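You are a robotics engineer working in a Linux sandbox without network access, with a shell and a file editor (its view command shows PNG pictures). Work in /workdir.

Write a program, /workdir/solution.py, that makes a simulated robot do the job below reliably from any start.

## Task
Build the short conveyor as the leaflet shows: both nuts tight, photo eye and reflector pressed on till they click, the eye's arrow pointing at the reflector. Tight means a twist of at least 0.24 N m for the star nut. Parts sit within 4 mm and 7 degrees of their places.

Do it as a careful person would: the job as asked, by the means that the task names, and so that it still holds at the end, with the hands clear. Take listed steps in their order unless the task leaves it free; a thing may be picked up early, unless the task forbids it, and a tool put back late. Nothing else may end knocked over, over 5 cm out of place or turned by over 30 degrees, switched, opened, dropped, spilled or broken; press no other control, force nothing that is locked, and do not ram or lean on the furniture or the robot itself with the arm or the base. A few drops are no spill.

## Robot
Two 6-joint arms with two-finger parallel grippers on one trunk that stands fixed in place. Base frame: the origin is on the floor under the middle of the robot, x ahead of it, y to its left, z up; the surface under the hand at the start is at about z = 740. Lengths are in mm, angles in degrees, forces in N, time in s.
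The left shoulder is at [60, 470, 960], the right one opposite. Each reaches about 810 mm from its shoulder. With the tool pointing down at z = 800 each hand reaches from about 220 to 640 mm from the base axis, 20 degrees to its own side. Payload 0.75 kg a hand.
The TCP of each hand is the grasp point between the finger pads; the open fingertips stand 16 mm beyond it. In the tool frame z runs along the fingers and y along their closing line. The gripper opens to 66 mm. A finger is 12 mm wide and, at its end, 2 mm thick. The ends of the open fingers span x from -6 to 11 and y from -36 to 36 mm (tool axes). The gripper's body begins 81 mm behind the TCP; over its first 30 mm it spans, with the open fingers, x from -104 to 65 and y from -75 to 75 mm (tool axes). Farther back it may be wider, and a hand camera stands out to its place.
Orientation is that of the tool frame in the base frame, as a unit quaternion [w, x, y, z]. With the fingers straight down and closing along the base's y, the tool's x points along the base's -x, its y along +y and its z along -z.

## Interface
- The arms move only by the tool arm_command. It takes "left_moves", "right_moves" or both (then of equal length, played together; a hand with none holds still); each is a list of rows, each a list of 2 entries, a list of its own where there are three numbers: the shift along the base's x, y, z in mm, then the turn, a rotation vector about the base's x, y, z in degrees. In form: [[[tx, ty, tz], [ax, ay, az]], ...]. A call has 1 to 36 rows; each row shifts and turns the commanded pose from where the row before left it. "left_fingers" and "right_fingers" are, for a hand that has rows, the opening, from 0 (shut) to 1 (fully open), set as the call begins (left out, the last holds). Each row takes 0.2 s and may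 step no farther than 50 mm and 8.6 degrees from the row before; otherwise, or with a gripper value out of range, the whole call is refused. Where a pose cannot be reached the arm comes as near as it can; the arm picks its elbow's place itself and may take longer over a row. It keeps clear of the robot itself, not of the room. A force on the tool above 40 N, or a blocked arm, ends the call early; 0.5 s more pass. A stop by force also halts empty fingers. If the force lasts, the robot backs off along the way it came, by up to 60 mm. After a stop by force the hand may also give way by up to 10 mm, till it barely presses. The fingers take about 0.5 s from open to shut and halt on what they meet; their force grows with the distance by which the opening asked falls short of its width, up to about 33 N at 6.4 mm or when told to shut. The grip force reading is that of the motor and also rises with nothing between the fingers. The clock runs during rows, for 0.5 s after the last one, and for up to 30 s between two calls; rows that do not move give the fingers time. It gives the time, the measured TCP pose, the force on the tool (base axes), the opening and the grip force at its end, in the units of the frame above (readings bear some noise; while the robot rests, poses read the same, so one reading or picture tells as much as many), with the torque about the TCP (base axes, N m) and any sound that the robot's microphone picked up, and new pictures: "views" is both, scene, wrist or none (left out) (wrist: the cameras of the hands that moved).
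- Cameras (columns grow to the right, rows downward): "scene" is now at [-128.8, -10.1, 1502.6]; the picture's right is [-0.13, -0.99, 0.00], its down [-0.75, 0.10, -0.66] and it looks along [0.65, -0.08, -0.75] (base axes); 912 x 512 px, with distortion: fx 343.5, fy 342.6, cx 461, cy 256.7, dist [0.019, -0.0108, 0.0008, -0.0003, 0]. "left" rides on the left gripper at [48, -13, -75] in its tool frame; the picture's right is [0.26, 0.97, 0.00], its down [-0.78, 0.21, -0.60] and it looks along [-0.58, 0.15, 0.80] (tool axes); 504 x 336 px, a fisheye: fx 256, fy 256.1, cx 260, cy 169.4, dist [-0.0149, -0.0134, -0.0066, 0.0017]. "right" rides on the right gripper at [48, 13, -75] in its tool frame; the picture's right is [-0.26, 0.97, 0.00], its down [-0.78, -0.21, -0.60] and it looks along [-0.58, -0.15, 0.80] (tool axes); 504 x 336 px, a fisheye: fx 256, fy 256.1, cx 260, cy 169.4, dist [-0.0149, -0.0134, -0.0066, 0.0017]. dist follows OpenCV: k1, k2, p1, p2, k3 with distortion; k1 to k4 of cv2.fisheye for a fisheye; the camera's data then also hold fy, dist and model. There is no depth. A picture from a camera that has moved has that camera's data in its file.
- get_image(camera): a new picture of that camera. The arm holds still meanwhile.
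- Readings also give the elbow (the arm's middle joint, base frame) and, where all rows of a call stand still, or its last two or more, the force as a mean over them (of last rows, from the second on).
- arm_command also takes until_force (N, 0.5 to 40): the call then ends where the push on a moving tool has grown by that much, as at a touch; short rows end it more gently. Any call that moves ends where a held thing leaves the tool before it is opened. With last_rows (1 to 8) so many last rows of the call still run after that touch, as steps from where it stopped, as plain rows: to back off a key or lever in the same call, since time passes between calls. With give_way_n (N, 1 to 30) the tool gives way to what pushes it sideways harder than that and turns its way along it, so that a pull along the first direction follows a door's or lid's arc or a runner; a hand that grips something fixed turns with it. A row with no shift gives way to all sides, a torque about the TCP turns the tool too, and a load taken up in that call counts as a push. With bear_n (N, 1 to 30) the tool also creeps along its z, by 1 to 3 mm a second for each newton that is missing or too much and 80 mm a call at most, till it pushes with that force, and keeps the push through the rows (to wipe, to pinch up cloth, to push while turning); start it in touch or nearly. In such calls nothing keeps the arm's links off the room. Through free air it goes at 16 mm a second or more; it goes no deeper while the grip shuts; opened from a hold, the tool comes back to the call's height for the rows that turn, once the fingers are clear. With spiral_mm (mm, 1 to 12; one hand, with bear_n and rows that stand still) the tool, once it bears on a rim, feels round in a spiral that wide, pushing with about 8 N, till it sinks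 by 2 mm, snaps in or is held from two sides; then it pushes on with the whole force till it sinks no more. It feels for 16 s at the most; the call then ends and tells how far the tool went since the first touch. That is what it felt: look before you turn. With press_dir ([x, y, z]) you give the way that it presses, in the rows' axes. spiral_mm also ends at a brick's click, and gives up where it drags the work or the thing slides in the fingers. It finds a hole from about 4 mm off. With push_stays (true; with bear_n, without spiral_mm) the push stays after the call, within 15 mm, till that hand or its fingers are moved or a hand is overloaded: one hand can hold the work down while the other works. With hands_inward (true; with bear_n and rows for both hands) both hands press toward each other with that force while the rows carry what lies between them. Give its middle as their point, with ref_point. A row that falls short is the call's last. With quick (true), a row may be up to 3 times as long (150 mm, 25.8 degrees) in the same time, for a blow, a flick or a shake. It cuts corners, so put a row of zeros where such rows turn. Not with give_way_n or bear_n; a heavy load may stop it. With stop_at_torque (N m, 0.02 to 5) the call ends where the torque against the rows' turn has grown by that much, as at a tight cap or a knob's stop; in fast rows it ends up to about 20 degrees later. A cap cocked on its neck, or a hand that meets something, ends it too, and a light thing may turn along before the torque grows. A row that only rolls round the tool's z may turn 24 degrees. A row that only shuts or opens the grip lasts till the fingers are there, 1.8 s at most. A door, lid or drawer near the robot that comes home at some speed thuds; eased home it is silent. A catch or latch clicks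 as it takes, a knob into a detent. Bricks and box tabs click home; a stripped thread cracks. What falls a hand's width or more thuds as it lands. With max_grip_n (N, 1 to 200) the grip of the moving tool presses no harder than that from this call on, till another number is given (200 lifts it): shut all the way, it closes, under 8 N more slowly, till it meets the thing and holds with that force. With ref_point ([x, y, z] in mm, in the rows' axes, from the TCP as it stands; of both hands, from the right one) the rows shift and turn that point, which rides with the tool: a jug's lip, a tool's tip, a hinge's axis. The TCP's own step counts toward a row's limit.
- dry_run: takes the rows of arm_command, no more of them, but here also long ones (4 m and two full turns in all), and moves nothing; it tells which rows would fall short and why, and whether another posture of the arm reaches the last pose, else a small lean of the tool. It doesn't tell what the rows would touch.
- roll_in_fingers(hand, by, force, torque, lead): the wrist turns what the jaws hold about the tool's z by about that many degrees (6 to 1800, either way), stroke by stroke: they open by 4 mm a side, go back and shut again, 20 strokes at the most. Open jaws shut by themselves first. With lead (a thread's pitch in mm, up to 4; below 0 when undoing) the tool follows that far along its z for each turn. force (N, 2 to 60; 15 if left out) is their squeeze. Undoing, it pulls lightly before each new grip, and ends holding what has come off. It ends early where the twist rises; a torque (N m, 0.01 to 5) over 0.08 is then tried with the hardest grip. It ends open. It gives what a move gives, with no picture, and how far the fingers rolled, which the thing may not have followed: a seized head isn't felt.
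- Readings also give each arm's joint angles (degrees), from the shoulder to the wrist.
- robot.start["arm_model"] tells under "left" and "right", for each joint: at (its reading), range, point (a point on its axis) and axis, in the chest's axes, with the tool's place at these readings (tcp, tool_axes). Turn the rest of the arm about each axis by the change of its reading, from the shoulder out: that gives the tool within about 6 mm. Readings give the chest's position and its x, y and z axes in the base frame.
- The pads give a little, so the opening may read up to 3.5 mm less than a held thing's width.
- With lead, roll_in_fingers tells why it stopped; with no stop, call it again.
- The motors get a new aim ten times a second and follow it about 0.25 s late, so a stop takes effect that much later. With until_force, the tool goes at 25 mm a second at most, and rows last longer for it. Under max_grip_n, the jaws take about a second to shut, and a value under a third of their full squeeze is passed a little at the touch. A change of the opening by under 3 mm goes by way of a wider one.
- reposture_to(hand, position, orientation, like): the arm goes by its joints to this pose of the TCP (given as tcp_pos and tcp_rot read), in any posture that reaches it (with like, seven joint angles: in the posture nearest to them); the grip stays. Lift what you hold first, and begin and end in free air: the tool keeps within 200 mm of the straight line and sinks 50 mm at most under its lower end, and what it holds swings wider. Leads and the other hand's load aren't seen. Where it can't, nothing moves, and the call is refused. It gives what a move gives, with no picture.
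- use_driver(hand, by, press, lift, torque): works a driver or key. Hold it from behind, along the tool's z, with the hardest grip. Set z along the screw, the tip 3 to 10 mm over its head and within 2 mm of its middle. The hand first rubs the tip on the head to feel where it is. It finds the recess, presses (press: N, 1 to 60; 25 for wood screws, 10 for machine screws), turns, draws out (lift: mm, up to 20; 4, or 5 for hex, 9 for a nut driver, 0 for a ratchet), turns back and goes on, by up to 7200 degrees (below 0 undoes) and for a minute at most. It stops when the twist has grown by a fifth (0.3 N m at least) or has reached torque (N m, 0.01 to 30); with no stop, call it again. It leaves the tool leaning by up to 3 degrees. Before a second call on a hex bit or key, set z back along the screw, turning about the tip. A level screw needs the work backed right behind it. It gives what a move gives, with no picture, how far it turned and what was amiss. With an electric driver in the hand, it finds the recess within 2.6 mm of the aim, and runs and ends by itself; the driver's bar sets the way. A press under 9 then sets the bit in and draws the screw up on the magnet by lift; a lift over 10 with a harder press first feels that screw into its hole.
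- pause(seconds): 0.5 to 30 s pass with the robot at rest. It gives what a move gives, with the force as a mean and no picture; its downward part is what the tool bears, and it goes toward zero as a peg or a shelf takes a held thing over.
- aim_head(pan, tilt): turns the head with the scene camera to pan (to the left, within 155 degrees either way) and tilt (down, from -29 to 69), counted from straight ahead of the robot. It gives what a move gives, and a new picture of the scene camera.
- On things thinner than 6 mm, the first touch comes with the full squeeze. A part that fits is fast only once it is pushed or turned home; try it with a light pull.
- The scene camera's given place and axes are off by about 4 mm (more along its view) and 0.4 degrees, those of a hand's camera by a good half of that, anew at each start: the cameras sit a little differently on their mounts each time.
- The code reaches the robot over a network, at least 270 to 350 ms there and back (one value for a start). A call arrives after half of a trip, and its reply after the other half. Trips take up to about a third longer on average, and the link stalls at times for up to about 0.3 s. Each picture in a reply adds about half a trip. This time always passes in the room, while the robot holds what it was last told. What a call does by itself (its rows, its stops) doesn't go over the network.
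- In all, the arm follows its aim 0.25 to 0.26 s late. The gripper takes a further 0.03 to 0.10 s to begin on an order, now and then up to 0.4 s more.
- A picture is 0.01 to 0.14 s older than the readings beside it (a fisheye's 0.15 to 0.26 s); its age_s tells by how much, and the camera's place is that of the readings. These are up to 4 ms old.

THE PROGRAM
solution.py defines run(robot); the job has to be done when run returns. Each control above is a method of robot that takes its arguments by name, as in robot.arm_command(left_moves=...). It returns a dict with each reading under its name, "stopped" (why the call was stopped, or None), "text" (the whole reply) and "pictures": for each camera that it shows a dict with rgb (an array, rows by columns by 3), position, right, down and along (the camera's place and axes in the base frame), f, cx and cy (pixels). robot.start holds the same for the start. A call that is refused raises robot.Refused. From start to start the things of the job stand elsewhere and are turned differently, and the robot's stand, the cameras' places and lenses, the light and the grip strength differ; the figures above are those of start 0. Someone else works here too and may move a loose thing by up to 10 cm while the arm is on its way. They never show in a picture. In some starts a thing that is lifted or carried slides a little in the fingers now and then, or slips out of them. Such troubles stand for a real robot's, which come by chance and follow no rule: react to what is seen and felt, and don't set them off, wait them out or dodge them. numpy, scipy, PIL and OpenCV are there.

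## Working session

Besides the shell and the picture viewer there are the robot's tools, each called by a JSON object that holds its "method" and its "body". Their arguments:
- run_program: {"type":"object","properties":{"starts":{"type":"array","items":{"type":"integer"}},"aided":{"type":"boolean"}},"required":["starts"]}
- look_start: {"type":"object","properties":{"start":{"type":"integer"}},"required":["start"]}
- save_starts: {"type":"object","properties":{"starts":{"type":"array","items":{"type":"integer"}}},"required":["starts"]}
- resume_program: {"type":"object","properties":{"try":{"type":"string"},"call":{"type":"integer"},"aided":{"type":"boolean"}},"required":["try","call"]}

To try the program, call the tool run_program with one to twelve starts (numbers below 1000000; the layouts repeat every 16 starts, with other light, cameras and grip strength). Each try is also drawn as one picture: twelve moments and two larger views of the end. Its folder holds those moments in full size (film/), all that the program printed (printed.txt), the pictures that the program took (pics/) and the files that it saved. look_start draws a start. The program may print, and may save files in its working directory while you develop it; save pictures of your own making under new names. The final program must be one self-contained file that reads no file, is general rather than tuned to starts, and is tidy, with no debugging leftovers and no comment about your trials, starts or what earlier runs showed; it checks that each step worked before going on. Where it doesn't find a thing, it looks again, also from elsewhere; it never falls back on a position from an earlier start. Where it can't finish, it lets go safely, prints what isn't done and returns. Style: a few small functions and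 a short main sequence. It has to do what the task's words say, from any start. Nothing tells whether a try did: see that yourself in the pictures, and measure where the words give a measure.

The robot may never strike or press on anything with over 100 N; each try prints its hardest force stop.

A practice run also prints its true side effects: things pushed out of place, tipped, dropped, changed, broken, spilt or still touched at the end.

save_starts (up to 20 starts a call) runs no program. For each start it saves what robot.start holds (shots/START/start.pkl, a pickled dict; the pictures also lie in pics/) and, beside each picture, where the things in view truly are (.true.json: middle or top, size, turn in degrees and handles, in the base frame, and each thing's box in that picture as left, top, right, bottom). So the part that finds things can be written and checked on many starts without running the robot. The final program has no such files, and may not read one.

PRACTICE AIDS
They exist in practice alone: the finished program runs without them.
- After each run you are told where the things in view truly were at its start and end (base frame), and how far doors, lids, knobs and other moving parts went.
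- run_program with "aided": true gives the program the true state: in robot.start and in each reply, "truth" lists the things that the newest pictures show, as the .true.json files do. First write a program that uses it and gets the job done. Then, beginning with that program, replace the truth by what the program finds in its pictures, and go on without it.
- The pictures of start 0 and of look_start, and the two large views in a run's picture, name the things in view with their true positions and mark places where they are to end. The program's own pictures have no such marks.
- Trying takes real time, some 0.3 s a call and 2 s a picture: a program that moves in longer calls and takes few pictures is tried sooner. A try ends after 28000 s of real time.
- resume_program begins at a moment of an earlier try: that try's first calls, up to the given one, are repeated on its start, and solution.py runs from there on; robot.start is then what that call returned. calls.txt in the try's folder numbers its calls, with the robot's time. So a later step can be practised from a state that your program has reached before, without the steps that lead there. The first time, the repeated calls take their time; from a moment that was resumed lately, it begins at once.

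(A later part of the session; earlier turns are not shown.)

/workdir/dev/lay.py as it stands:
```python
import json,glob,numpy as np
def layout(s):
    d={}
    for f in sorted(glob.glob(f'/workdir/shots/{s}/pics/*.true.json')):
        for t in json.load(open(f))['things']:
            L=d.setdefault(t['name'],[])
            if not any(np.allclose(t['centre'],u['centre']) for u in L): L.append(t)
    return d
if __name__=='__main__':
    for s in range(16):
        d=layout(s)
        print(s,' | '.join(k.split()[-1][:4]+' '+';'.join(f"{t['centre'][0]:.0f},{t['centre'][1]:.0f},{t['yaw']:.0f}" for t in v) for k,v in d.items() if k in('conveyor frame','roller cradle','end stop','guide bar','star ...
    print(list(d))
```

```bash
cd /workdir && cat src/e_bench.py src/f_plan.py src/g_calib.py
```

```text
# ---------------------------------------------------------------- the bench

CELL = 4.0
GRID = np.stack(np.meshgrid(np.arange(120, 1100, CELL), np.arange(-900, 900, CELL), [BENCH], indexing="ij"), -1)[:, :, 0]


def signed_distance(mask):
    """How far each cell of a map lies outside the mask; inside it, below zero."""
    mask = mask.astype(np.uint8)
    return CELL * (cv2.distanceTransform(1 - mask, cv2.DIST_L2, 5) - cv2.distanceTransform(mask, cv2.DIST_L2, 5))


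def cells(points):
    index = ((points[..., :2] - GRID[0, 0, :2]) / CELL).round().astype(int).clip(0, np.array(GRID.shape[:2]) - 1)
    return index[..., 0], index[..., 1]


def filled(mask):
    return cv2.fillConvexPoly(np.zeros(mask.shape, np.uint8), cv2.convexHull(cv2.findNonZero(np.uint8(mask))), 1)


def blobs(mask, smallest):
    """The connected pieces of a mask with at least so many pixels, the largest first."""
    _, labels, stats, _ = cv2.connectedComponentsWithStats(np.uint8(mask))
    return [labels == k + 1 for k in np.argsort(-stats[1:, 4]) if stats[k + 1, 4] >= smallest]


def footprints(bodies):
    """A map of the bench cells that lie under the bodies."""
    mask = np.zeros(GRID.shape[:2], np.uint8)
    for shape, place in bodies:
        cv2.fillConvexPoly(mask, cv2.convexHull(np.int32(np.column_stack(cells(apply(place, shape.corners))[::-1]))), 1)
    return mask


class Bench:
    """Maps of the bench top and of the leaflet and bins on it, made from a scene picture."""

    def __init__(self, view):
        green = cv2.morphologyEx(view.painted("green"), cv2.MORPH_OPEN, np.ones((3, 3)))
        top, uv = filled(np.any(blobs(green, 0.25 * blobs(green, 1)[0].sum()), axis=0)), view.project(GRID)
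        fixed = np.zeros_like(top)
        for mask, smallest, beyond in ((view.painted("white") * (view.hsv[..., 2] > 0.6), 1500, 1000),
                                       (view.painted("red"), 250, 10)):
            for blob in blobs(cv2.morphologyEx(mask, cv2.MORPH_CLOSE, np.ones((3, 3))), smallest):
                if (filled(blob) & (1 - top)).sum() > beyond:
                    fixed |= cv2.dilate(filled(blob), np.ones((3, 3)))
        self.inside = -signed_distance(sample(top, uv))
        self.clear = signed_distance(sample(fixed, uv))
        self.room = np.minimum(self.inside, self.clear)
        self.pixels = top & (1 - fixed)

    def gap(self, body):
        """The room between a body and the bench top or what stands fixed on it; the leaflet leans back."""
        points = apply(body[1], body[0].points)
        height = points[:, 2] - BENCH
        return min((self.clear[cells(points)] + 0.25 * height).min(), 2 * height.min())


def search(view, kind):
    """The best (score, place) of a kind anywhere on the bench."""
    colour = sample(view.painted(kind.paint) * view.open, view.project(GRID))
    size = np.ptp(kind.patch.corners, axis=0)[:2].max()
    amount, rough = cv2.GaussianBlur(colour, (0, 0), min(size, 80) / 4 / CELL), []
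    yaws = range(0, 360 if kind is FRAME else 180, 30 if size < 60 else 10)
    least, radius = max(0.35 * amount.max(), 0.02), 0.5 * size + (170 if kind is FRAME else 15)
    while amount.max() > least and len(rough) < 8:
        centre = GRID[np.unravel_index(amount.argmax(), amount.shape)][:2]
        rough.append(view.match(kind, centre, radius, kind.rests()[0], yaws))
        amount[(np.abs(GRID[..., :2] - centre) < radius).all(2)] = 0
    return max((view.find(kind, place[:2, 3], 30) for _, place in sorted(rough, key=first)[-2:]),
               key=first, default=(0.0, None))


def find_parts(view, kinds):
    """A Thing for each of the kinds that shows; what is found is left out of the further search."""
    things = []
    for kind in kinds:
        score, place = search(view, kind)
        if score > 0.35:
            things.append(Thing(kind, place if kind is NUT else view.settle(kind, place)[1]))
            view.leave_out([things[-1].body])
    return things


# ---------------------------------------------------------------- planning

def crowding(room):
    return 10 / max(room, 0.7) - 10 / AMPLE


@functools.cache
def assembly(fitted):
    """The frame with so many of its seats filled."""
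    solids = [apply(seat.place, solid) for seat in SEATS[:fitted] for solid in seat.kind.shape.solids]
    return Shape(frame_solids() + solids, step=4, crease=0.5, lowest=3)


@dataclasses.dataclass(eq=False)
class Seat:
    """A place on the frame, how deep its part goes in, how far the tool may lean, and how high it lets go."""
    kind: Kind
    place: np.ndarray
    depth: float
    lean: float
    drop: float = 0

    def crowding(self):
        """For each turn and grip of the part, the cost of the hand's nearness to the assembly."""
        tools = self.kind.tools(shift(z=self.drop) @ self.place, "hold")
        cost = np.full(tools.shape[:2], 3 * HARD)
        for index in zip(*np.nonzero(-tools[..., 2, 2] > np.cos(np.radians(self.lean)))):
            body = hand(self.kind.grips[index[1]].width + 2), tools[index]
            cost[index] = crowding(gap(body, [(assembly(SEATS.index(self)), np.eye(4))]))
        return cost

    def costs(self, arm, frame):
        """For each turn and grip, the cost of fitting the part with the frame at this place."""
        cost = self.crowding + arm.strain(self.kind.tools(frame @ self.place, "hold"), self.kind.weight)
        return cost + 20 * (cost > HARD)


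SEATS = [Seat(STOP, shift(STOP_SLOT, 0, 24), 26, 32),
         *(Seat(ROLLER, shift(x, 0, 39), 35, 50, 4) for x in SLOTS[:3]),
         Seat(BRAKE, shift(SLOTS[3], 0, 39), 35, 50, 9),
         *(Seat(BAR, shift(0, y, 50), 34, 32) for y in (RAIL, -RAIL)),
         *(Seat(NUT, shift(0, y, 76), 8, 1) for y in (RAIL, -RAIL)),
         Seat(REFLECTOR, shift(POST[0], -POST[1], 66), 10, 22),
         Seat(EYE, shift(*POST, 66), 10, 22)]
DETOUR = 2.5  # the cost of putting a part down on the way
Plan = collections.namedtuple("Plan", "cost arm grip pick spot")


def planar(place):
    return np.r_[place[:2, 3], heading(place[:3, 0])]


def on_bench_all(poses):
    return np.array([on_bench(*each) for each in poses])


def least(room, kind, places):
    """The least value of a map along the rim of a kind's footprint, for each of the places."""
    corners = kind.shape.corners[ConvexHull(kind.shape.corners[:, :2]).vertices]
    rim = np.vstack([np.linspace(a, b, 2 + int(np.linalg.norm(b - a) / 15))
                     for a, b in zip(corners, np.roll(corners, 1, 0))])
    return room[cells(rim @ np.swapaxes(places[..., :3, :3], -1, -2) + places[..., None, :3, 3])].min(-1)


class Layout:
    """What stands where on the bench, and how it is best moved."""

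    def __init__(self, arms, bench, things):
        self.arms, self.bench, self.fitted = arms, bench, 0
        self.frame, *self.parts = things
        rollers = footprints([part.body for part in self.parts if part.kind.raised])
        self.cradle = signed_distance(filled(rollers) if rollers.any() else rollers)

    @property
    def assembly(self):
        return assembly(self.fitted), self.frame.place

    def others(self, thing):
        return [part.body for part in self.parts if part is not thing] + [self.assembly] * (thing is not self.frame)

    def gap(self, body, thing):
        """The room round a body that belongs to the handling of a thing."""
        return min(gap(body, self.others(thing) + [(TRUNK, np.eye(4))]), self.bench.gap(body))

    def stand(self):
        """The place on the bench at which all the frame's seats are best within reach."""
        places = on_bench_all(itertools.product(range(375, 480, 10), range(-45, 46, 15), (170, 180, 190, 200)))
        overhang = -least(self.bench.inside, FRAME, places)
        cost = 3 * (overhang > 18) + overhang.clip(0) / 40 + 100 * (overhang > 85)
        cost += 60 / least(self.cradle, FRAME, places).clip(1, None)
        for seat in SEATS:
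            arms = self.arms
            if seat.kind.raised:
                arms = [min(arms, key=lambda arm: self.cradle[cells(arm.shoulder)])]
            cost += np.min([seat.costs(arm, places).min((1, 2)) for arm in arms], axis=0)
        return places[cost.argmin()]

    def frame_at_stand(self):
        off = np.abs(step_between(self.frame.place, self.stand)) / (10, 12, 9, 9, 9, 4)
        return off.max() < (4 if self.fitted else 1)

    def way_to_stand(self):
        """Places of the frame on its way to the stand, bowed to keep clear of other things."""
        start, t = planar(self.frame.place), np.linspace(0, 1, 25)[:, None]
        change = planar(self.stand) - start
        change[2] = wrap(change[2])
        parts = [signed_distance(footprints([part.body])) for part in self.parts]

        def cost(way):
            fixed = least(np.minimum(self.cradle, self.bench.clear + 15), FRAME, way).clip(None, 30)
            return (np.sum([least(room, FRAME, way).min() < 20 for room in parts]) - fixed.min() / 4
                    - fixed.mean() / 4 + np.linalg.norm(np.diff(way[:, :2, 3], axis=0), axis=1).sum() / 100)

        bows = itertools.product((0, -0.25 * abs(change[0])), np.array([0, -0.3, 0.3, -0.6]) * abs(change[2]), [0])
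        return min((on_bench_all(start + t * change + np.sin(np.pi * t) * bow) for bow in bows), key=cost)

    def drag_grips(self, way):
        """As much of the way as two grips on the frame allow, and these grips."""
        tools = FRAME.tools(way, "hold")[:, 0]
        crowded = [crowding(min(gap((hand(grip.opening), grip.pick), [(self.assembly[0], np.eye(4))]),
                                self.gap((hand(grip.opening), tool), self.frame)))
                   for grip, tool in zip(FRAME.grips, tools[0])]
        left, right = (np.maximum.accumulate(arm.strain(tools)) + crowded for arm in self.arms)
        cost = left[:, :, None] + right[:, None]
        for points in (tools[..., :3, 3], tools[..., :3, 3] - 140 * tools[..., :3, 2]):
            apart = points[:, :, None] - points[:, None]
            near = (np.linalg.norm(apart, axis=-1) < 225) | (apart[..., 1] < -20)
            cost += 100 * np.logical_or.accumulate(near)
        steps = np.arange(len(way))
        last = np.argmin(cost.min((1, 2)) - 0.25 * steps - 3 * (steps == steps[-1]) + 100 * (steps < 4))
        indices = np.unravel_index(cost[last].argmin(), cost.shape[1:])
        return way[:last + 1], {arm: FRAME.grips[index] for arm, index in zip(self.arms, indices)}

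    def pick_costs(self, arm, part):
        """For each turn and grip, the cost of picking a part up."""
        tools = part.kind.tools(part.place, "pick")
        cost = arm.strain(tools, part.kind.weight) + [grip.cost for grip in part.kind.grips]
        cost += (3 - np.einsum("...ij,ij", tools[..., :3, :3], arm.tool[:3, :3])) / 20
        for index in zip(*np.nonzero(cost < HARD)):
            cost[index] += crowding(self.gap((hand(part.kind.grips[index[1]].opening), tools[index]), part))
        return cost + 20 * (cost > HARD)

    def plan(self, part, seat, way):
        """The best next move of a part toward its seat: into it, or to a spot clear of the frame's way."""
        kind, swept = part.kind, signed_distance(footprints([(FRAME.shape, place) for place in way]))
        picks = {arm: self.pick_costs(arm, part) for arm in self.arms}
        fits = {arm: seat.costs(arm, way[-1]).min(0) for arm in self.arms}
        in_the_way = len(way) > 1 and least(swept, kind, part.place) < 20

        def plan_for(cost, arm, grip, spot=None):
            pick = kind.tools(part.place, "pick")[picks[arm][:, grip].argmin(), grip]
            return Plan(cost, arm, grip, pick, spot)

        totals = [(picks[arm].min(0) + fits[arm] + 100 * in_the_way, arm) for arm in self.arms]
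        best = min((plan_for(total.min(), arm, total.argmin()) for total, arm in totals), key=first)
        if best.cost < 2 * DETOUR or kind.raised:
            return best
        for cost, arm, grip, spot in self.detours(part, picks, fits, swept):
            tools = kind.tools(spot, "hold")[:, grip]
            body = hand(kind.grips[grip].opening), tools[arm.strain(tools).argmin()]
            best = min(best, plan_for(cost + crowding(self.gap(body, part)), arm, grip, spot), key=first)
        return best

    def nearest(self, parts, seat, way):
        return min((part for part in parts if part.kind is seat.kind), key=lambda part: self.plan(part, seat, way).cost)

    def spots(self, part):
        """Free places for a part on the bench, and the room round each."""
        yaws = range(0, 360 // min(len(part.kind.alike), 6), 30)
        spots = on_bench_all(itertools.product(range(270, 640, 25), range(-660, 661, 30), yaws))
        room = np.minimum.reduce([self.bench.room + 10, self.cradle, signed_distance(footprints(self.others(part)))])
        free = least(room, part.kind, spots)
        chosen = np.nonzero(free > 25)[0]
        chosen = chosen[::1 + len(chosen) // 1200]
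        return spots[chosen], free[chosen]

    def free_spot(self, load):
        spots, free = self.spots(load.part)
        apart = np.linalg.norm(spots[:, :2, 3] - load.arm.tool[:2, 3], axis=1)
        strain = load.arm.strain(load.tool_for(spots[:, None] @ load.part.kind.alike)).min(1)
        return spots[np.argmin(strain + 100 / free + apart / 200)]

    def detours(self, part, picks, fits, swept):
        """The most promising (cost, arm, grip, spot) for putting a part down on the bench."""
        kind, (spots, free) = part.kind, self.spots(part)
        apart = np.linalg.norm(spots[:, :2, 3] - part.place[:2, 3], axis=1)
        own = DETOUR + 40 / free + apart / 500 + 100 * (apart < 40)
        margin = least(swept, kind, spots)
        holds = {arm: arm.strain(kind.tools(spots, "hold")).min(1) for arm in self.arms}
        for arm, other in itertools.product(self.arms, repeat=2):
            onward = (holds[other] + fits[other]).min(1) + 40 / margin.clip(1, None) + 100 * (margin < 35)
            if other is not arm:
                onward = np.minimum(onward, holds[other].min(1) + fits[other].min() + 3 * DETOUR)
            total = picks[arm].min(0) + holds[arm] + (own + onward)[:, None]
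            for spot in np.argsort(total.min(1))[:12]:
                yield total[spot].min(), arm, total[spot].argmin(), spots[spot]


# ---------------------------------------------------------------- calibration

def viewpoint(arm, target, swing, lean, distance):
    """A tool pose within reach from which the hand's camera looks toward the target."""
    tool = turn(z=heading(target - arm.shoulder) + arm.side * swing) @ turn(y=-lean) @ DOWN
    camera = tool @ arm.mount
    tool[:3, 3] = target - distance * camera[:3, :3] @ unit(np.array([0, -0.15, 1])) - camera[:3, 3]
    tool[2, 3] = max(tool[2, 3], BENCH + 135)
    while np.linalg.norm(apply(tool, (0, 0, -WRIST)) - arm.shoulder) > 560:
        tool[:3, 3] += 5 * unit((arm.shoulder - tool[:3, 3]) * (1, 1, 0))
    return tool


def solve_offsets(arms, mounts, sights, frame):
    """Sets the joints' offsets and the cameras' mounts so that all sights of the frame agree; gives its place."""
    def errors(x):
        for arm, values in zip(arms, x[3:].reshape(2, 12)):
            arm.offsets, arm.mount = values[:6], mounts[arm] @ from_twist(values[6:])
        misses = []
        for arm, joints, seen in sights:
            ahead = shift(*apply(inv(seen), (0, 0, 200))[:2], 40)
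            place = arm.forward(joints + arm.offsets) @ arm.mount @ seen
            misses += list(step_between(on_bench(*x[:3]) @ ahead, place @ ahead) / np.repeat((0.6, 0.15), 3))
        return np.r_[misses, (x[:3] - planar(frame)) / 20, x[3:] / np.tile(np.repeat((4, 4, 0.5, 0.2), 3), 2)]

    x = least_squares(errors, np.r_[planar(frame), np.zeros(24)], loss="soft_l1").x
    return on_bench(*x[:3]), np.abs(errors(x)[:6 * len(sights)]).reshape(-1, 6).max(1)


def calibrate(hands, frame):
    """Each hand's camera looks at its own fingertips and at the frame from several sides."""
    tour = [(60, 0, 0, 270), (40, 50, 10, 230), (100, -45, 5, 210), (70, 20, 30, 300), (130, -10, -12, 190)]
    shots, mounts = [], {}
    for arm in hands.arms:
        for aside, *angles in tour:
            goal = viewpoint(arm, frame[:3, 3] + (-40, arm.side * aside, 40), *angles)
            hands.move(arm, *[shift(z=80) @ goal] * (aside == tour[0][0]), goal, still=1)
            shots.append((arm, hands.picture(arm), arm.joints))
        brightest = np.max([picture["rgb"] for _, picture, _ in shots[-len(tour):]], axis=0)
        view = View({**shots[-1][1], "rgb": brightest}, arm.mount)
        _, tips = view.fit(fingertips(arm.width), np.eye(4), np.repeat((3, 0.3), 3), (20, 14, 10, 6, 4, 3, 2, 2))
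        mounts[arm] = arm.mount = inv(tips) @ arm.mount
        hands.move(arm, shift(z=80) @ goal, arm.parking)
    for again in (False, True):
        sights = []
        for arm, picture, joints in shots:
            tool = arm.forward(joints + arm.offsets)
            view = View(picture, tool @ arm.mount, [(jaws(66), tool)])
            start = frame if again else view.aligned(FRAME.shape, frame)
            score, place = view.fit(FRAME.shape, start, np.repeat((30, 10), 3), (8, 6, 4, 3, 2, 2))
            if score > 0.6:
                sights.append((arm, joints, inv(view.camera) @ place))
        if min(sum(sight[0] is arm for sight in sights) for arm in hands.arms) < 2 + again:
            raise Trouble("the hands' cameras don't make out the frame")
        frame, _ = solve_offsets(hands.arms, mounts, sights, frame)
    return frame
```

```bash
cd /workdir && cat src/h_job.py src/z_main.py dev/rec.py dev/tail.py; cat dev/show.sh dev/ed.py
```

```text
# ---------------------------------------------------------------- handling

@dataclasses.dataclass
class Load:
    """A part in a hand, and its pose in the tool frame."""
    arm: Arm
    part: Thing
    grip: Grip
    held: np.ndarray

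    def tool_for(self, place):
        return place @ inv(self.held)


class Builder:
    """Finds, moves and fits the parts."""

    def __init__(self, robot):
        self.robot, self.hands = robot, Hands(robot)
        self.layout, self.load, self.scene_error = None, None, np.eye(4)

    def scene(self, pan=0):
        picture = self.hands.note(self.robot.aim_head(pan=pan, tilt=50))["pictures"]["scene"]
        return View(picture, self.scene_error @ camera_pose(picture))

    def get_ready(self):
        self.hands.send({arm: arm.commands([arm.parking]) for arm in self.hands.arms}, fingers=66)
        view = self.scene()
        bench = Bench(view)
        view.open = view.open * bench.pixels
        things = find_parts(view, KIT)
        frame = calibrate(self.hands, things[0].place)
        self.scene_error = shift(*(frame - things[0].place)[:2, 3])
        for thing in things:
            thing.place = self.scene_error @ thing.place
        things[0].place = frame
        self.layout = Layout(self.hands.arms, bench, things)

    def survey(self):
        """Looks over the bench, with both hands out of the way, for parts that aren't where they were."""
        layout = self.layout
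        for arm in self.hands.arms:
            self.park(arm)
        view = self.scene()
        view.open = view.open * layout.bench.pixels
        there = [part for part in layout.parts if view.coloured(part.kind, part.place) > 0.5]
        view.leave_out([part.body for part in there] + [layout.assembly])
        for part in layout.parts:
            for found in find_parts(view, [part.kind]) if part not in there else ():
                part.place = found.place

    def park(self, arm):
        if np.linalg.norm((arm.tool - arm.parking)[:3, 3]) > 60:
            self.travel(arm, arm.parking)

    def bodies(self, arm, tool):
        """The hand, and what it holds, at a pose of the tool."""
        load = [(self.load.part.kind.shape, tool @ self.load.held)] if self.load and self.load.arm is arm else []
        return [(hand(round(arm.width)), tool), *load]

    def room(self, arm, tool):
        return min(self.layout.gap(body, self.load and self.load.part) for body in self.bodies(arm, tool))

    def travel(self, arm, goal, **options):
        """Takes the hand to the goal over whatever stands between."""
        start, best = arm.tool, (-np.inf,)
        way = arm.way(start, goal)
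        for level in min(start[2, 3], goal[2, 3]) + np.arange(0, 220, 15):
            heights = np.linspace(max(start[2, 3], level), max(goal[2, 3], level), len(way))
            raised = [shift(z=height - tool[2, 3]) @ tool for height, tool in zip(heights, way)]
            room = min(self.room(arm, tool) for tool in raised)
            best = max(best, (room - level / 50, raised), key=first)
            if room >= AMPLE:
                break
        up, over = best[1][0], best[1][-1]
        if up[2, 3] > start[2, 3] + 5:
            self.hands.move(arm, up, speed=20)
        self.hands.move(arm, over, speed=35, **options)
        if over[2, 3] > goal[2, 3] + 5:
            self.hands.move(arm, goal, speed=20)

    def view(self, arm):
        picture = self.hands.picture(arm)
        return View(picture, arm.tool @ arm.mount, [(jaws(round(arm.width)), arm.tool)])

    def look_at(self, arm, part):
        """Corrects the part's place from a picture of the hand's camera."""
        view = self.view(arm)
        view.blockers.append(self.layout.assembly)
        for radius in (0, 25, 130):
            start = view.find(part.kind, part.place[:2, 3], radius)[1] if radius else part.place
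            if start is not None:
                _, place = view.settle(part.kind, start)
                score, place = view.fit(part.kind.shape, place, (3, 3, 2, 0.5, 0.5, 3), (3, 2, 2))
                if score > 0.6 and view.coloured(part.kind, place) > 0.6:
                    part.place = place
                    return
        raise Trouble(f"the {part.kind.name} isn't where it was")

    def look_at_frame(self, view):
        """The frame's pose as this arm, bent by its load, has to reckon with it."""
        shape, place = self.layout.assembly
        fits = [view.fit(shape, shift(z=bent) @ place, (6, 6, 6, 1, 1, 2), (8, 6, 4, 3, 2, 2)) for bent in (0, 5, 10)]
        score, place = max(fits, key=first)
        if score < 0.5:
            raise Trouble("the frame isn't where it was")
        self.layout.frame.place = on_bench(*planar(place))
        return place

    def look_in_hand(self):
        """Finds how the held part sits in the fingers; gives a view of what lies beyond it."""
        load = self.load
        view = self.view(load.arm)
        own = View(view.picture, load.arm.mount, [(jaws(round(load.arm.width)), np.eye(4))])
        starts = [shift(z=slid) @ load.held for slid in (0, -4, 4, 8)]
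        score, held = max((own.fit(load.part.kind.shape, start, (3, 0.7, 3, 1, 4, 1), (8, 6, 4, 3, 2, 2))
                           for start in starts), key=first)
        if score < 0.4 or load.arm.width < 2:
            raise Trouble(f"the {load.part.kind.name} is not in the hand")
        load.held, load.part.place = held, load.arm.tool @ held
        view.blockers.append(load.part.body)
        return view

    def close_in(self, arm, goal, opening):
        """Takes the open fingers along their length to the goal."""
        self.hands.reach(arm, goal @ shift(z=-28), 3, fingers=opening)
        self.hands.move(arm, goal @ shift(z=-10), speed=8)
        self.hands.reach(arm, goal, 1.5, speed=8)

    def pick(self, part, seat, way):
        """Looks at the part, grips it and gives the plan for it."""
        plan = self.layout.plan(part, seat, way)
        for back in (90, 45, 45, 45):
            arm, last = plan.arm, plan.pick
            self.park(self.hands.left if arm is self.hands.right else self.hands.right)
            self.travel(arm, last @ shift(z=-back), fingers=66)
            self.look_at(arm, part)
            plan = self.layout.plan(part, seat, way)
            if back < 90 and plan.arm is arm and np.abs(step_between(last, plan.pick)).max() < 6:
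                break
        grip = part.kind.grips[plan.grip]
        self.close_in(arm, plan.pick, grip.opening)
        off = (inv(plan.pick) @ arm.tool)[:3, 3]
        self.hands.rest([arm], 4, fingers=0)
        if not -6 < arm.width - grip.width < 4 + 10 * (grip.pick != grip.hold).any():
            raise Trouble(f"the fingers missed the {part.kind.name}")
        self.load = Load(arm, part, grip, inv(grip.hold @ shift(off[0], 0, off[2])))
        return plan

    def let_go(self, arm, opening):
        self.load = None
        self.hands.rest([arm], 3, fingers=opening)
        self.hands.move(arm, arm.tool @ shift(z=-45), speed=10)

    def put_down(self, spot):
        load, arm = self.load, self.load.arm
        spot = min(spot @ load.part.kind.alike, key=lambda place: arm.strain(load.tool_for(place)))
        self.travel(arm, load.tool_for(shift(z=30) @ spot))
        self.look_in_hand()
        self.hands.reach(arm, load.tool_for(shift(z=12) @ spot), 3)
        self.hands.move(arm, load.tool_for(shift(z=-1) @ spot), speed=5)
        load.part.place = spot
        self.let_go(arm, load.grip.opening)

    def outlook(self, over):
        """A tool pose near this one from which the camera sees enough of the frame past the held part."""
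        arm, best = self.load.arm, (np.inf,)
        point = apply(inv(self.layout.frame.place) @ over, self.load.held[:3, 3])
        for aside in sorted(itertools.product(*[range(-80, 81, 40)] * 2, (0, 30)), key=np.linalg.norm):
            tool = shift(*aside) @ over
            cost = np.linalg.norm(aside) / 200 + (arm.strain(tool) - arm.strain(over)).clip(0) / 10
            if cost < best[0] - 0.15:
                view = View(self.hands.last_picture[arm], tool @ arm.mount, self.bodies(arm, tool))
                view.blockers[0] = jaws(round(arm.width)), tool
                cost += view.doubt(*self.layout.assembly, point) + crowding(self.room(arm, tool)) / 2
                best = min(best, (cost, tool), key=first)
        return best[1]

    def line_up(self, target, height):
        """Brings the held part to a height over its target on the frame; gives the tool pose for the target."""
        load, arm = self.load, self.load.arm
        self.travel(arm, self.outlook(load.tool_for(shift(z=height + 15) @ self.layout.frame.place @ target)))
        frame = self.look_at_frame(self.look_in_hand())
        self.travel(arm, load.tool_for(shift(z=height + 15) @ frame @ target))
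        for _ in range(3):
            view = self.look_in_hand()
            frame = view.fit(self.layout.assembly[0], frame, (1, 1, 1, 0.2, 0.2, 0.2), (3, 2, 2))[1]
            goal = load.tool_for(frame @ target)
            for above in (8, 3, 0):
                self.hands.move(arm, shift(z=height + above) @ goal, speed=8)
            if np.linalg.norm(step_between(arm.tool, goal) * (1, 1, 0, 2, 2, 2)) < 1.5:
                break
            self.hands.move(arm, shift(z=height + 15) @ goal)
        return goal

    def lower(self, goal, depth):
        """Lets the held part down to the goal, feeling round where it catches."""
        arm = self.load.arm
        for height in np.linspace(depth, 0, 1 + int(np.ceil(depth / 7)))[1:]:
            for _ in range(2):
                self.hands.move(arm, shift(z=height) @ goal, speed=5)
                if arm.tool[2, 3] < goal[2, 3] + height + 2.5:
                    break
            else:
                self.hands.rest([arm], 4, bear_n=8, spiral_mm=4, press_dir=[0, 0, -1])
                if arm.tool[2, 3] > goal[2, 3] + height + 2.5:
                    raise Trouble(f"the {self.load.part.kind.name} doesn't go in")

    def fit(self, seat, grip):
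        load, arm, kind = self.load, self.load.arm, seat.kind
        target = shift(z=seat.drop) @ seat.place @ kind.alike[seat.costs(arm, self.layout.frame.place)[:, grip].argmin()]
        free = seat.depth - seat.drop
        goal = self.line_up(target, free + 3)
        if kind is NUT:
            self.lower(shift(z=free) @ goal, 3)
            self.hands.rest([arm], 4, bear_n=6, spiral_mm=3)
            for _ in range(3):
                self.hands.note(self.robot.roll_in_fingers(hand=arm.name, by=1800, torque=0.4, lead=1.25))
                if "twist" in self.hands.reply["text"]:
                    break
        elif kind in (EYE, REFLECTOR):
            self.lower(shift(z=5) @ goal, free - 2)
            self.hands.rest([arm], 8, bear_n=20, press_dir=[0, 0, -1])
        else:
            self.lower(goal, free + 3)
        load.part.place = arm.tool @ load.held
        self.let_go(arm, load.grip.width + (5 if kind is BRAKE else 10))
        self.check(arm, load.part, seat)

    def check(self, arm, part, seat):
        self.hands.rest([arm], 2, fingers=66)
        view = self.view(arm)
        view.blockers.append(part.body)
        frame = self.look_at_frame(view)
        view.blockers[-1] = self.layout.assembly[0], frame
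        view.fit(part.kind.shape, frame @ seat.place, (3, 3, 3, 2, 2, 2))
        self.layout.parts.remove(part)
        self.layout.fitted += 1

    def drag(self, way):
        """Two hands take the frame along as much of the way as their reach allows."""
        hands, layout = self.hands, self.layout
        way, grips = layout.drag_grips(way)
        for arm, grip in grips.items():
            self.travel(arm, way[0] @ grip.pick @ shift(z=-70), fingers=grip.opening + 8)
            self.close_in(arm, self.look_at_frame(self.view(arm)) @ grip.pick, grip.opening + 8)
        error = layout.frame.place @ inv(way[0])
        hands.rest(hands.arms, 4, fingers=0)
        try:
            for piece in np.array_split(way[1:], 1 + len(way) // 6):
                hands.send({arm: arm.commands(shift(z=2) @ error @ piece @ grip.hold) for arm, grip in grips.items()})
        finally:
            ends = [planar(arm.tool @ inv(grip.hold)) for arm, grip in grips.items()]
            layout.frame.place = on_bench(*np.mean(ends, axis=0)[:2], ends[0][2] + wrap(ends[1][2] - ends[0][2]) / 2)
        hands.rest(hands.arms, 3, fingers=42)
        hands.send({arm: arm.commands([arm.tool @ shift(z=-60)], 15) for arm in grips})
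        self.look_at_frame(self.view(hands.left))

    def carry(self, part, seat, way):
        plan = self.pick(part, seat, way)
        if plan.spot is not None:
            self.put_down(plan.spot)
        elif len(way) > 1:
            self.let_go(plan.arm, 66)
        else:
            self.fit(seat, plan.grip)

    def step(self):
        """Clears the frame's way, takes the frame to its stand, or brings the next part toward its seat."""
        layout = self.layout
        if layout.frame_at_stand():
            seat, way = SEATS[layout.fitted], [layout.frame.place]
            return self.carry(layout.nearest(layout.parts, seat, way), seat, way)
        way, waiting = layout.way_to_stand(), list(layout.parts)
        for seat in sorted(SEATS[layout.fitted:], key=lambda seat: seat.kind is not BAR):
            if not seat.kind.raised:
                part = layout.nearest(waiting, seat, way)
                waiting.remove(part)
                if layout.plan(part, seat, way).spot is not None:
                    return self.carry(part, seat, way)
        self.drag(way)

    def clear_hands(self):
        if self.load and self.load.arm.width > 2:
            self.put_down(self.layout.free_spot(self.load))
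        self.load = None
        for arm in self.hands.arms:
            if arm.tool[2, 3] < BENCH + 130:
                self.let_go(arm, min(arm.width + 14, 66))


def run(robot):
    builder, troubles = Builder(robot), 0
    builder.get_ready()
    while builder.layout.fitted < len(SEATS) and troubles < 4:
        try:
            builder.step()
        except Trouble as trouble:
            print("Trouble:", trouble)
            troubles += 1
            builder.clear_hands()
        builder.survey()
    for seat in SEATS[builder.layout.fitted:]:
        print("Not done: the", seat.kind.name)

# ---- dev recorder
import pickle as _pk, time as _tm
np.set_printoptions(precision=1, suppress=True, linewidth=170)
class Rec:
    def __init__(s,robot):
        s.r=robot; s.start=robot.start; s.Refused=robot.Refused; s.f=open('log.pkl','wb'); s.n=0; s.tag=''; s.t=0
        s.put('start',{},robot.start)
    def put(s,name,kw,out):
        o=dict(out)
        o['pictures']={c:{**p,'rgb':cv2.imencode('.png',p['rgb'])[1]} for c,p in (out.get('pictures') or {}).items()}
        _pk.dump((s.n,s.tag,name,kw,o),s.f); s.f.flush(); s.t=out.get('time_s',s.t)
    def __getattr__(s,name):
        def call(**kw):
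            out=getattr(s.r,name)(**kw); s.n+=1; s.put(name,kw,out); return out
        return call
_L=[]
def log(*a):
    if not _L: _L.append(open('dev.txt','w'))
    print(*a,file=_L[0],flush=True)

# ---- dev tracing
import os as _os, traceback as _tb
_R=[None]; _depth=[0]; _fits=[]
_os.makedirs('ov',exist_ok=True); cv2.setNumThreads(1)
def _short(x):
    if isinstance(x,np.ndarray) and x.shape==(4,4): return str(np.r_[x[:3,3],heading(x[:3,0]),np.degrees(np.arccos(min(1,abs(x[2,2]))))])
    if isinstance(x,Thing): return x.kind.name+_short(x.place)
    if isinstance(x,Arm): return x.name
    if isinstance(x,Seat): return f'seat{SEATS.index(x)}'
    if isinstance(x,tuple) and hasattr(x,'_fields') and 'spot' in x._fields: return f'plan({x.cost:.1f} {x.arm.name} g{x.grip} {_short(x.pick)} {None if x.spot is None else planar(x.spot)})'
    if isinstance(x,(int,float,bool,str,np.floating,np.bool_)): return str(round(float(x),1)) if isinstance(x,float) else str(x)
    return ''
_DZ={'conveyor frame':42,'guide bar':13,'star nut':10,'end stop':30,'photo eye':19,'reflector':22}
def _true(b,name,P):
    T=[t for t in b.hands.reply.get('truth') or [] if name in t['name'] and 'cradle' not in t['name']]
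    if T:
        t=min(T,key=lambda t:np.linalg.norm(t['centre']-P[:3,3])); c=apply(P,(0,0,_DZ.get(t['name'],0)))
        log(' '*_depth[0]+' T',name,'est-true',c-t['centre'],'yaw %.1f true %.0f tilt %.0f'%(heading(P[:3,0]),t['yaw'],t['tilt']),np.array(t['centre']))
def _truth(b,name,a,r):
    if name=='look_at': _true(b,a[1].kind.name,a[1].place)
    if name=='look_in_hand': _true(b,b.load.part.kind.name,b.load.part.place)
    if name=='look_at_frame': _true(b,'frame',r)
    if name=='check': _true(b,a[1].kind.name,b.layout.frame.place@a[2].place)
def _trace(cls,name):
    f=getattr(cls,name)
    def g(self,*a,**k):
        log(' '*_depth[0]+f'>{name} #{_R[0].n} t{_R[0].t:.0f}',*[_short(x) for x in a]); _depth[0]+=1; _R[0].tag=name
        try: r=f(self,*a,**k)
        except Trouble as e: log(' '*_depth[0]+f'!{name}',e); raise
        finally: _depth[0]-=1
        if name in('look_at','look_in_hand','look_at_frame','check'): _truth(self,name,a,r)
        if _short(r): log(' '*_depth[0]+f'<{name}',_short(r))
        return r
    setattr(cls,name,g)
for _n in [n for n,f in vars(Builder).items() if callable(f) and n[0]!='_' and n not in('view','park','bodies','room','scene')]: _trace(Builder,_n)
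_fit=View.fit
def _fit2(self,shape,place,spread,*a):
    sc,P=_fit(self,shape,place,spread,*a)
    if __import__('sys')._getframe(1).f_code.co_name not in('settle',) and __import__('sys')._getframe(2).f_code.co_name!='settle':
        n=f'{_R[0].n:04d}_{sum(x==_R[0].n for x in _fits)}'; _fits.append(_R[0].n)
        log(' '*_depth[0]+f'fit {n} {sc:.2f}',step_between(place,P))
        _pk.dump((self.camera,place,P,sc,_R[0].tag,self.edges(shape,P)[1].astype(np.float32)),open(f'ov/{n}.pkl','wb'))
    return sc,P
View.fit=_fit2
_move=Hands.move
def _move2(self,arm,*goals,**k):
    r=_move(self,arm,*goals,**k); log(' '*_depth[0]+f'. #{_R[0].n} z{goals[-1][2,3]-BENCH:.0f} err',step_between(goals[-1],arm.tool),'F',np.array(r[arm.name+'_wrist_force']).round(),'w',arm.width,r['stopped'] or ''); return r
Hands.move=_move2
_note=Hands.note
def _note2(self,r):
    _note(self,r)
    extra=[l for l in r['text'].split('\n') if not any(l.startswith(p) for p in('time_s','left','right','chest','head ','The picture','pictures','stops so far'))and l.strip()]
    if extra: log(' '*_depth[0]+f'~ #{_R[0].n}',' | '.join(extra)[:400])
    return r
Hands.note=_note2
_step=Builder.step
def _step2(self):
    L=self.layout; K={k:i for i,k in enumerate(KIT)}
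    _pk.dump(dict(t=_R[0].t,arms=[vars(a) for a in self.hands.arms],bench=vars(L.bench),fitted=L.fitted,cradle=L.cradle,err=self.scene_error,
        things=[(K[t.kind],t.place) for t in [L.frame]+L.parts],pics=[self.hands.last_picture[a] for a in self.hands.arms]),open(f'state_{_R[0].n:04d}.pkl','wb'))
    return _step(self)
Builder.step=_step2
def _resume(robot):
    import glob
    for f in sorted(glob.glob('/workdir/runs/'+open('/workdir/dev/resume.txt').read().strip()+'/state_*.pkl')):
        S=_pk.load(open(f,'rb'))
        if abs(S['t']-robot.start['time_s'])<.3: break
    else: raise SystemExit('no state')
    def hinit(self,robot):
        self.robot,self.reply=robot,robot.start; self.left,self.right=self.arms=[Arm.__new__(Arm) for _ in 'lr']
        for a,d in zip(self.arms,S['arms']): vars(a).update(d)
        self.last_picture=dict(zip(self.arms,S['pics']))
    def ready(self):
        b=Bench.__new__(Bench); vars(b).update(S['bench']); self.scene_error=S['err']
        self.layout=Layout(self.hands.arms,b,[Thing(KIT[k],P) for k,P in S['things']]); self.layout.fitted=S['fitted']; self.layout.cradle=S['cradle']
    Hands.__init__=hinit; Builder.get_ready=ready
_run=run
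def run(robot):
    _R[0]=Rec(robot); t0=_tm.process_time()
    if robot.start['time_s']>1: _resume(robot)
    try: _run(_R[0])
    except Exception: log(_tb.format_exc()); print(_tb.format_exc()[-400:])
    print('sim',round(_R[0].t),'cpu',round(_tm.process_time()-t0))
#!/bin/bash
# show.sh run from to  (call numbers)
awk -v a=$2 -v b=$3 '{ if (match($0,/#[0-9]+/)) n=substr($0,RSTART+1,RLENGTH-1)+0; if (n>=a && n<=b) print }' /workdir/runs/$1/dev.txt | sed -E 's/ +/ /g; s/\[ /[/g; s/ \]/]/g; s/stopped in row/STOP/; s/\(the readings are.*//; s/; the commanded pose is.*//' | grep -v "^ ~ #[0-9]* STOP" | grep -vE "^ (File|[~^]+|return|try:|self\.|r=|raise|builder\.|goal =)|^Traceback|^During|^$" | cut -c1-${4:-150}
def sub(p,*pairs):
    p='/workdir/'+('' if '/' in p else 'src/')+p; s=open(p).read()
    for a,b in zip(pairs[::2],pairs[1::2]):
        assert a in s,(p,a)
        s=s.replace(a,b)
    open(p,'w').write(s)
def between(p,a,b,new):
    p='/workdir/'+('' if '/' in p else 'src/')+p; s=open(p).read(); i=s.index(a); j=s.index(b,i) if b else len(s)
    open(p,'w').write(s[:i]+new+s[j:])
```

```bash
cd /workdir && ls runs; for r in runs/011*; do echo "== $r"; ls $r | tr '\n' ' ' | cut -c1-300; echo; cat $r/printed.txt | cut -c1-200 | tail -8; done; python3 dev/lay.py
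```

```text
002_start14
003_start0
004_start0
006_start0
006_start1
007_start0
007_start16
007_start32
007_start4
008_start0
008_start1
008_start13
008_start14
008_start2
008_start3
008_start4
008_start5
008_start6
008_start7
008_start8
008_start9
009_start12
009_start7
010_start0
010_start5
010_start6
010_start8
011_start0
011_start1
011_start2
011_start4
011_start5
011_start7
== runs/011_start0
calls.txt dev.txt film film.png log.pkl ov pics printed.txt solution.py state_0024.pkl state_0042.pkl state_0064.pkl state_0085.pkl state_0105.pkl state_0130.pkl state_0151.pkl state_0176.pkl state_0208.pkl 

 line 659, in move
    return self.send({arm: arm.commands(goals, speed)}, **options)
           ~~~~~~~~~^^^^^^^^^^^^^^^^^^^^^^^^^^^^^^^^^^^^^^^^^^^^^^
  File "solution.py", line 655, in send
    raise Trouble(stopped)
<run_path>.Trouble: stopped in row 4 (left hand): the force on the tool passed its limit at 40 N (the readings are from after the stop); the commanded pose is now the measured one

sim 582 cpu 116
== runs/011_start1
calls.txt dev.txt film film.png log.pkl ov pics printed.txt solution.py state_0024.pkl state_0042.pkl state_0061.pkl state_0079.pkl state_0104.pkl state_0133.pkl state_0163.pkl 

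 line 659, in move
    return self.send({arm: arm.commands(goals, speed)}, **options)
           ~~~~~~~~~^^^^^^^^^^^^^^^^^^^^^^^^^^^^^^^^^^^^^^^^^^^^^^
  File "solution.py", line 655, in send
    raise Trouble(stopped)
<run_path>.Trouble: stopped in row 5 (left hand): the force on the tool passed its limit at 40 N (the readings are from after the stop); the commanded pose is now the measured one

sim 500 cpu 99
== runs/011_start2
calls.txt dev.txt film film.png log.pkl ov pics printed.txt solution.py state_0024.pkl state_0042.pkl state_0063.pkl state_0081.pkl state_0101.pkl state_0123.pkl state_0142.pkl state_0161.pkl state_0184.pkl state_0217.pkl 

 line 659, in move
    return self.send({arm: arm.commands(goals, speed)}, **options)
           ~~~~~~~~~^^^^^^^^^^^^^^^^^^^^^^^^^^^^^^^^^^^^^^^^^^^^^^
  File "solution.py", line 655, in send
    raise Trouble(stopped)
<run_path>.Trouble: stopped in row 4 (left hand): the force on the tool passed its limit at 40 N (the readings are from after the stop); the commanded pose is now the measured one

sim 622 cpu 120
== runs/011_start4
calls.txt dev.txt film film.png log.pkl ov pics printed.txt solution.py state_0024.pkl state_0043.pkl state_0071.pkl state_0089.pkl state_0107.pkl state_0139.pkl state_0162.pkl 

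  File "solution.py", line 1363, in g
    try: r=f(self,*a,**k)
           ~^^^^^^^^^^^^^
  File "solution.py", line 1129, in look_in_hand
    raise Trouble(f"the {load.part.kind.name} is not in the hand")
<run_path>.Trouble: the end stop is not in the hand

sim 535 cpu 98
== runs/011_start5
calls.txt dev.txt film film.png log.pkl ov pics printed.txt solution.py state_0024.pkl state_0050.pkl state_0069.pkl state_0087.pkl state_0108.pkl state_0131.pkl state_0158.pkl state_0190.pkl 

 line 659, in move
    return self.send({arm: arm.commands(goals, speed)}, **options)
           ~~~~~~~~~^^^^^^^^^^^^^^^^^^^^^^^^^^^^^^^^^^^^^^^^^^^^^^
  File "solution.py", line 655, in send
    raise Trouble(stopped)
<run_path>.Trouble: stopped in row 3 (left hand): the force on the tool passed its limit at 40 N (the readings are from after the stop); the commanded pose is now the measured one

sim 547 cpu 105
== runs/011_start7
calls.txt dev.txt film film.png log.pkl ov pics printed.txt solution.py state_0024.pkl state_0042.pkl state_0066.pkl state_0086.pkl state_0106.pkl state_0125.pkl state_0149.pkl state_0175.pkl state_0205.pkl state_0241.pkl state_0247.pkl state_0253.pkl state_0259.pkl 

Not done: the brake roller
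Not done: the guide bar
Not done: the guide bar
Not done: the star nut
Not done: the star nut
Not done: the reflector
Not done: the photo eye
sim 691 cpu 128
0 fram 544,-78,-88 | stop 562,-453,79 | bar 297,-46,-89;349,-111,90 | nut 473,-308,-145;553,-305,-129 | eye 307,-379,30 | refl 318,-445,81 | crad 486,266,-93
1 fram 512,47,-88 | stop 653,-296,148 | bar 302,69,-88;351,14,-88 | nut 436,-217,-5;525,-202,-173 | eye 304,-257,-46 | refl 418,-281,-67 | crad 544,393,-86
2 fram 543,-73,-95 | stop 616,-459,89 | bar 301,-76,-87;364,-75,-88 | nut 482,-345,-123;387,-388,-104 | eye 353,-309,-64 | refl 430,-522,-19 | crad 515,250,-76
3 fram 527,35,-89 | stop 696,-314,-136 | bar 309,-37,-87;360,14,-91 | nut 368,-229,88;466,-290,-156 | eye 535,-234,68 | refl 357,-302,29
4 fram 494,-22,-90 | stop 532,-348,21 | bar 268,-59,-90;341,-12,-86 | nut 443,-274,67;448,-331,-24 | eye 381,-343,70 | refl 360,-448,-3
5 fram 544,3,-99 | stop 512,-344,-41 | bar 305,191,87;364,34,92 | nut 317,-200,-91;368,-199,171 | eye 350,-288,16 | refl 386,-437,-155 | crad 510,387,-116
6 fram 470,30,-90 | stop 642,-82,-174 | bar 273,-68,91;317,11,-90 | nut 469,-221,-160;512,-335,-105 | eye 350,-224,155 | refl 368,-348,6 | crad 436,363,-98
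7 fram 542,4,-87 | stop 551,-223,-91 | bar 306,-33,-84;388,-16,-89 | nut 597,-318,123;532,-323,113 | eye 347,-310,-107 | refl 359,-405,-35
8 fram 547,82,-87 | stop 507,-248,-178 | bar 303,48,-88;356,63,-94 | nut 560,-210,127;452,-298,-86 | eye 373,-176,150 | refl 420,-366,-73 | crad 471,395,-83
9 fram 529,-42,-88 | stop 559,-389,163 | bar 314,-76,-90;371,-78,-89 | nut 467,-297,-167;415,-495,-130 | eye 357,-314,-148 | refl 311,-389,20
10 fram 551,73,-86 | stop 603,-225,108 | bar 311,89,-85;381,94,-92 | nut 516,-143,83;464,-325,-85 | eye 479,-236,-6 | refl 443,-158,144 | crad 516,412,-87
11 fram 521,-28,-87 | stop 696,-294,113 | bar 294,18,-89;348,-66,-86 | nut 563,-288,-19;538,-391,-34 | eye 449,-308,-6 | refl 375,-352,28 | crad 459,327,-83
12 fram 550,26,-91 | stop 676,-338,57 | bar 310,-59,86;394,26,-90 | nut 406,-312,-64;471,-404,21 | eye 339,-270,92 | refl 314,-351,100 | crad 451,375,-87
13 fram 524,110,-93 | stop 392,-347,-166 | bar 291,147,93;352,132,-85 | nut 625,-158,-126;616,-286,131 | eye 326,-97,-76 | refl 320,-160,-170 | crad 562,419,-82
14 fram 624,-51,88 | stop 790,-355,62 | bar 412,-62,-84;467,-76,-90 | nut 514,-311,-115;572,-349,81 | eye 451,-297,-116 | refl 496,-492,-144 | crad 590,281,-79
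15 fram 534,-6,-89 | stop 477,-475,176 | bar 309,40,-89;370,-21,-91 | nut 497,-230,112;421,-400,51 | eye 479,-346,-71 | refl 343,-380,177 | crad 530,331,-103
['conveyor frame', 'plain roller', 'brake roller', 'end stop', 'guide bar', 'star nut', 'photo eye', 'reflector', 'roller cradle']
```

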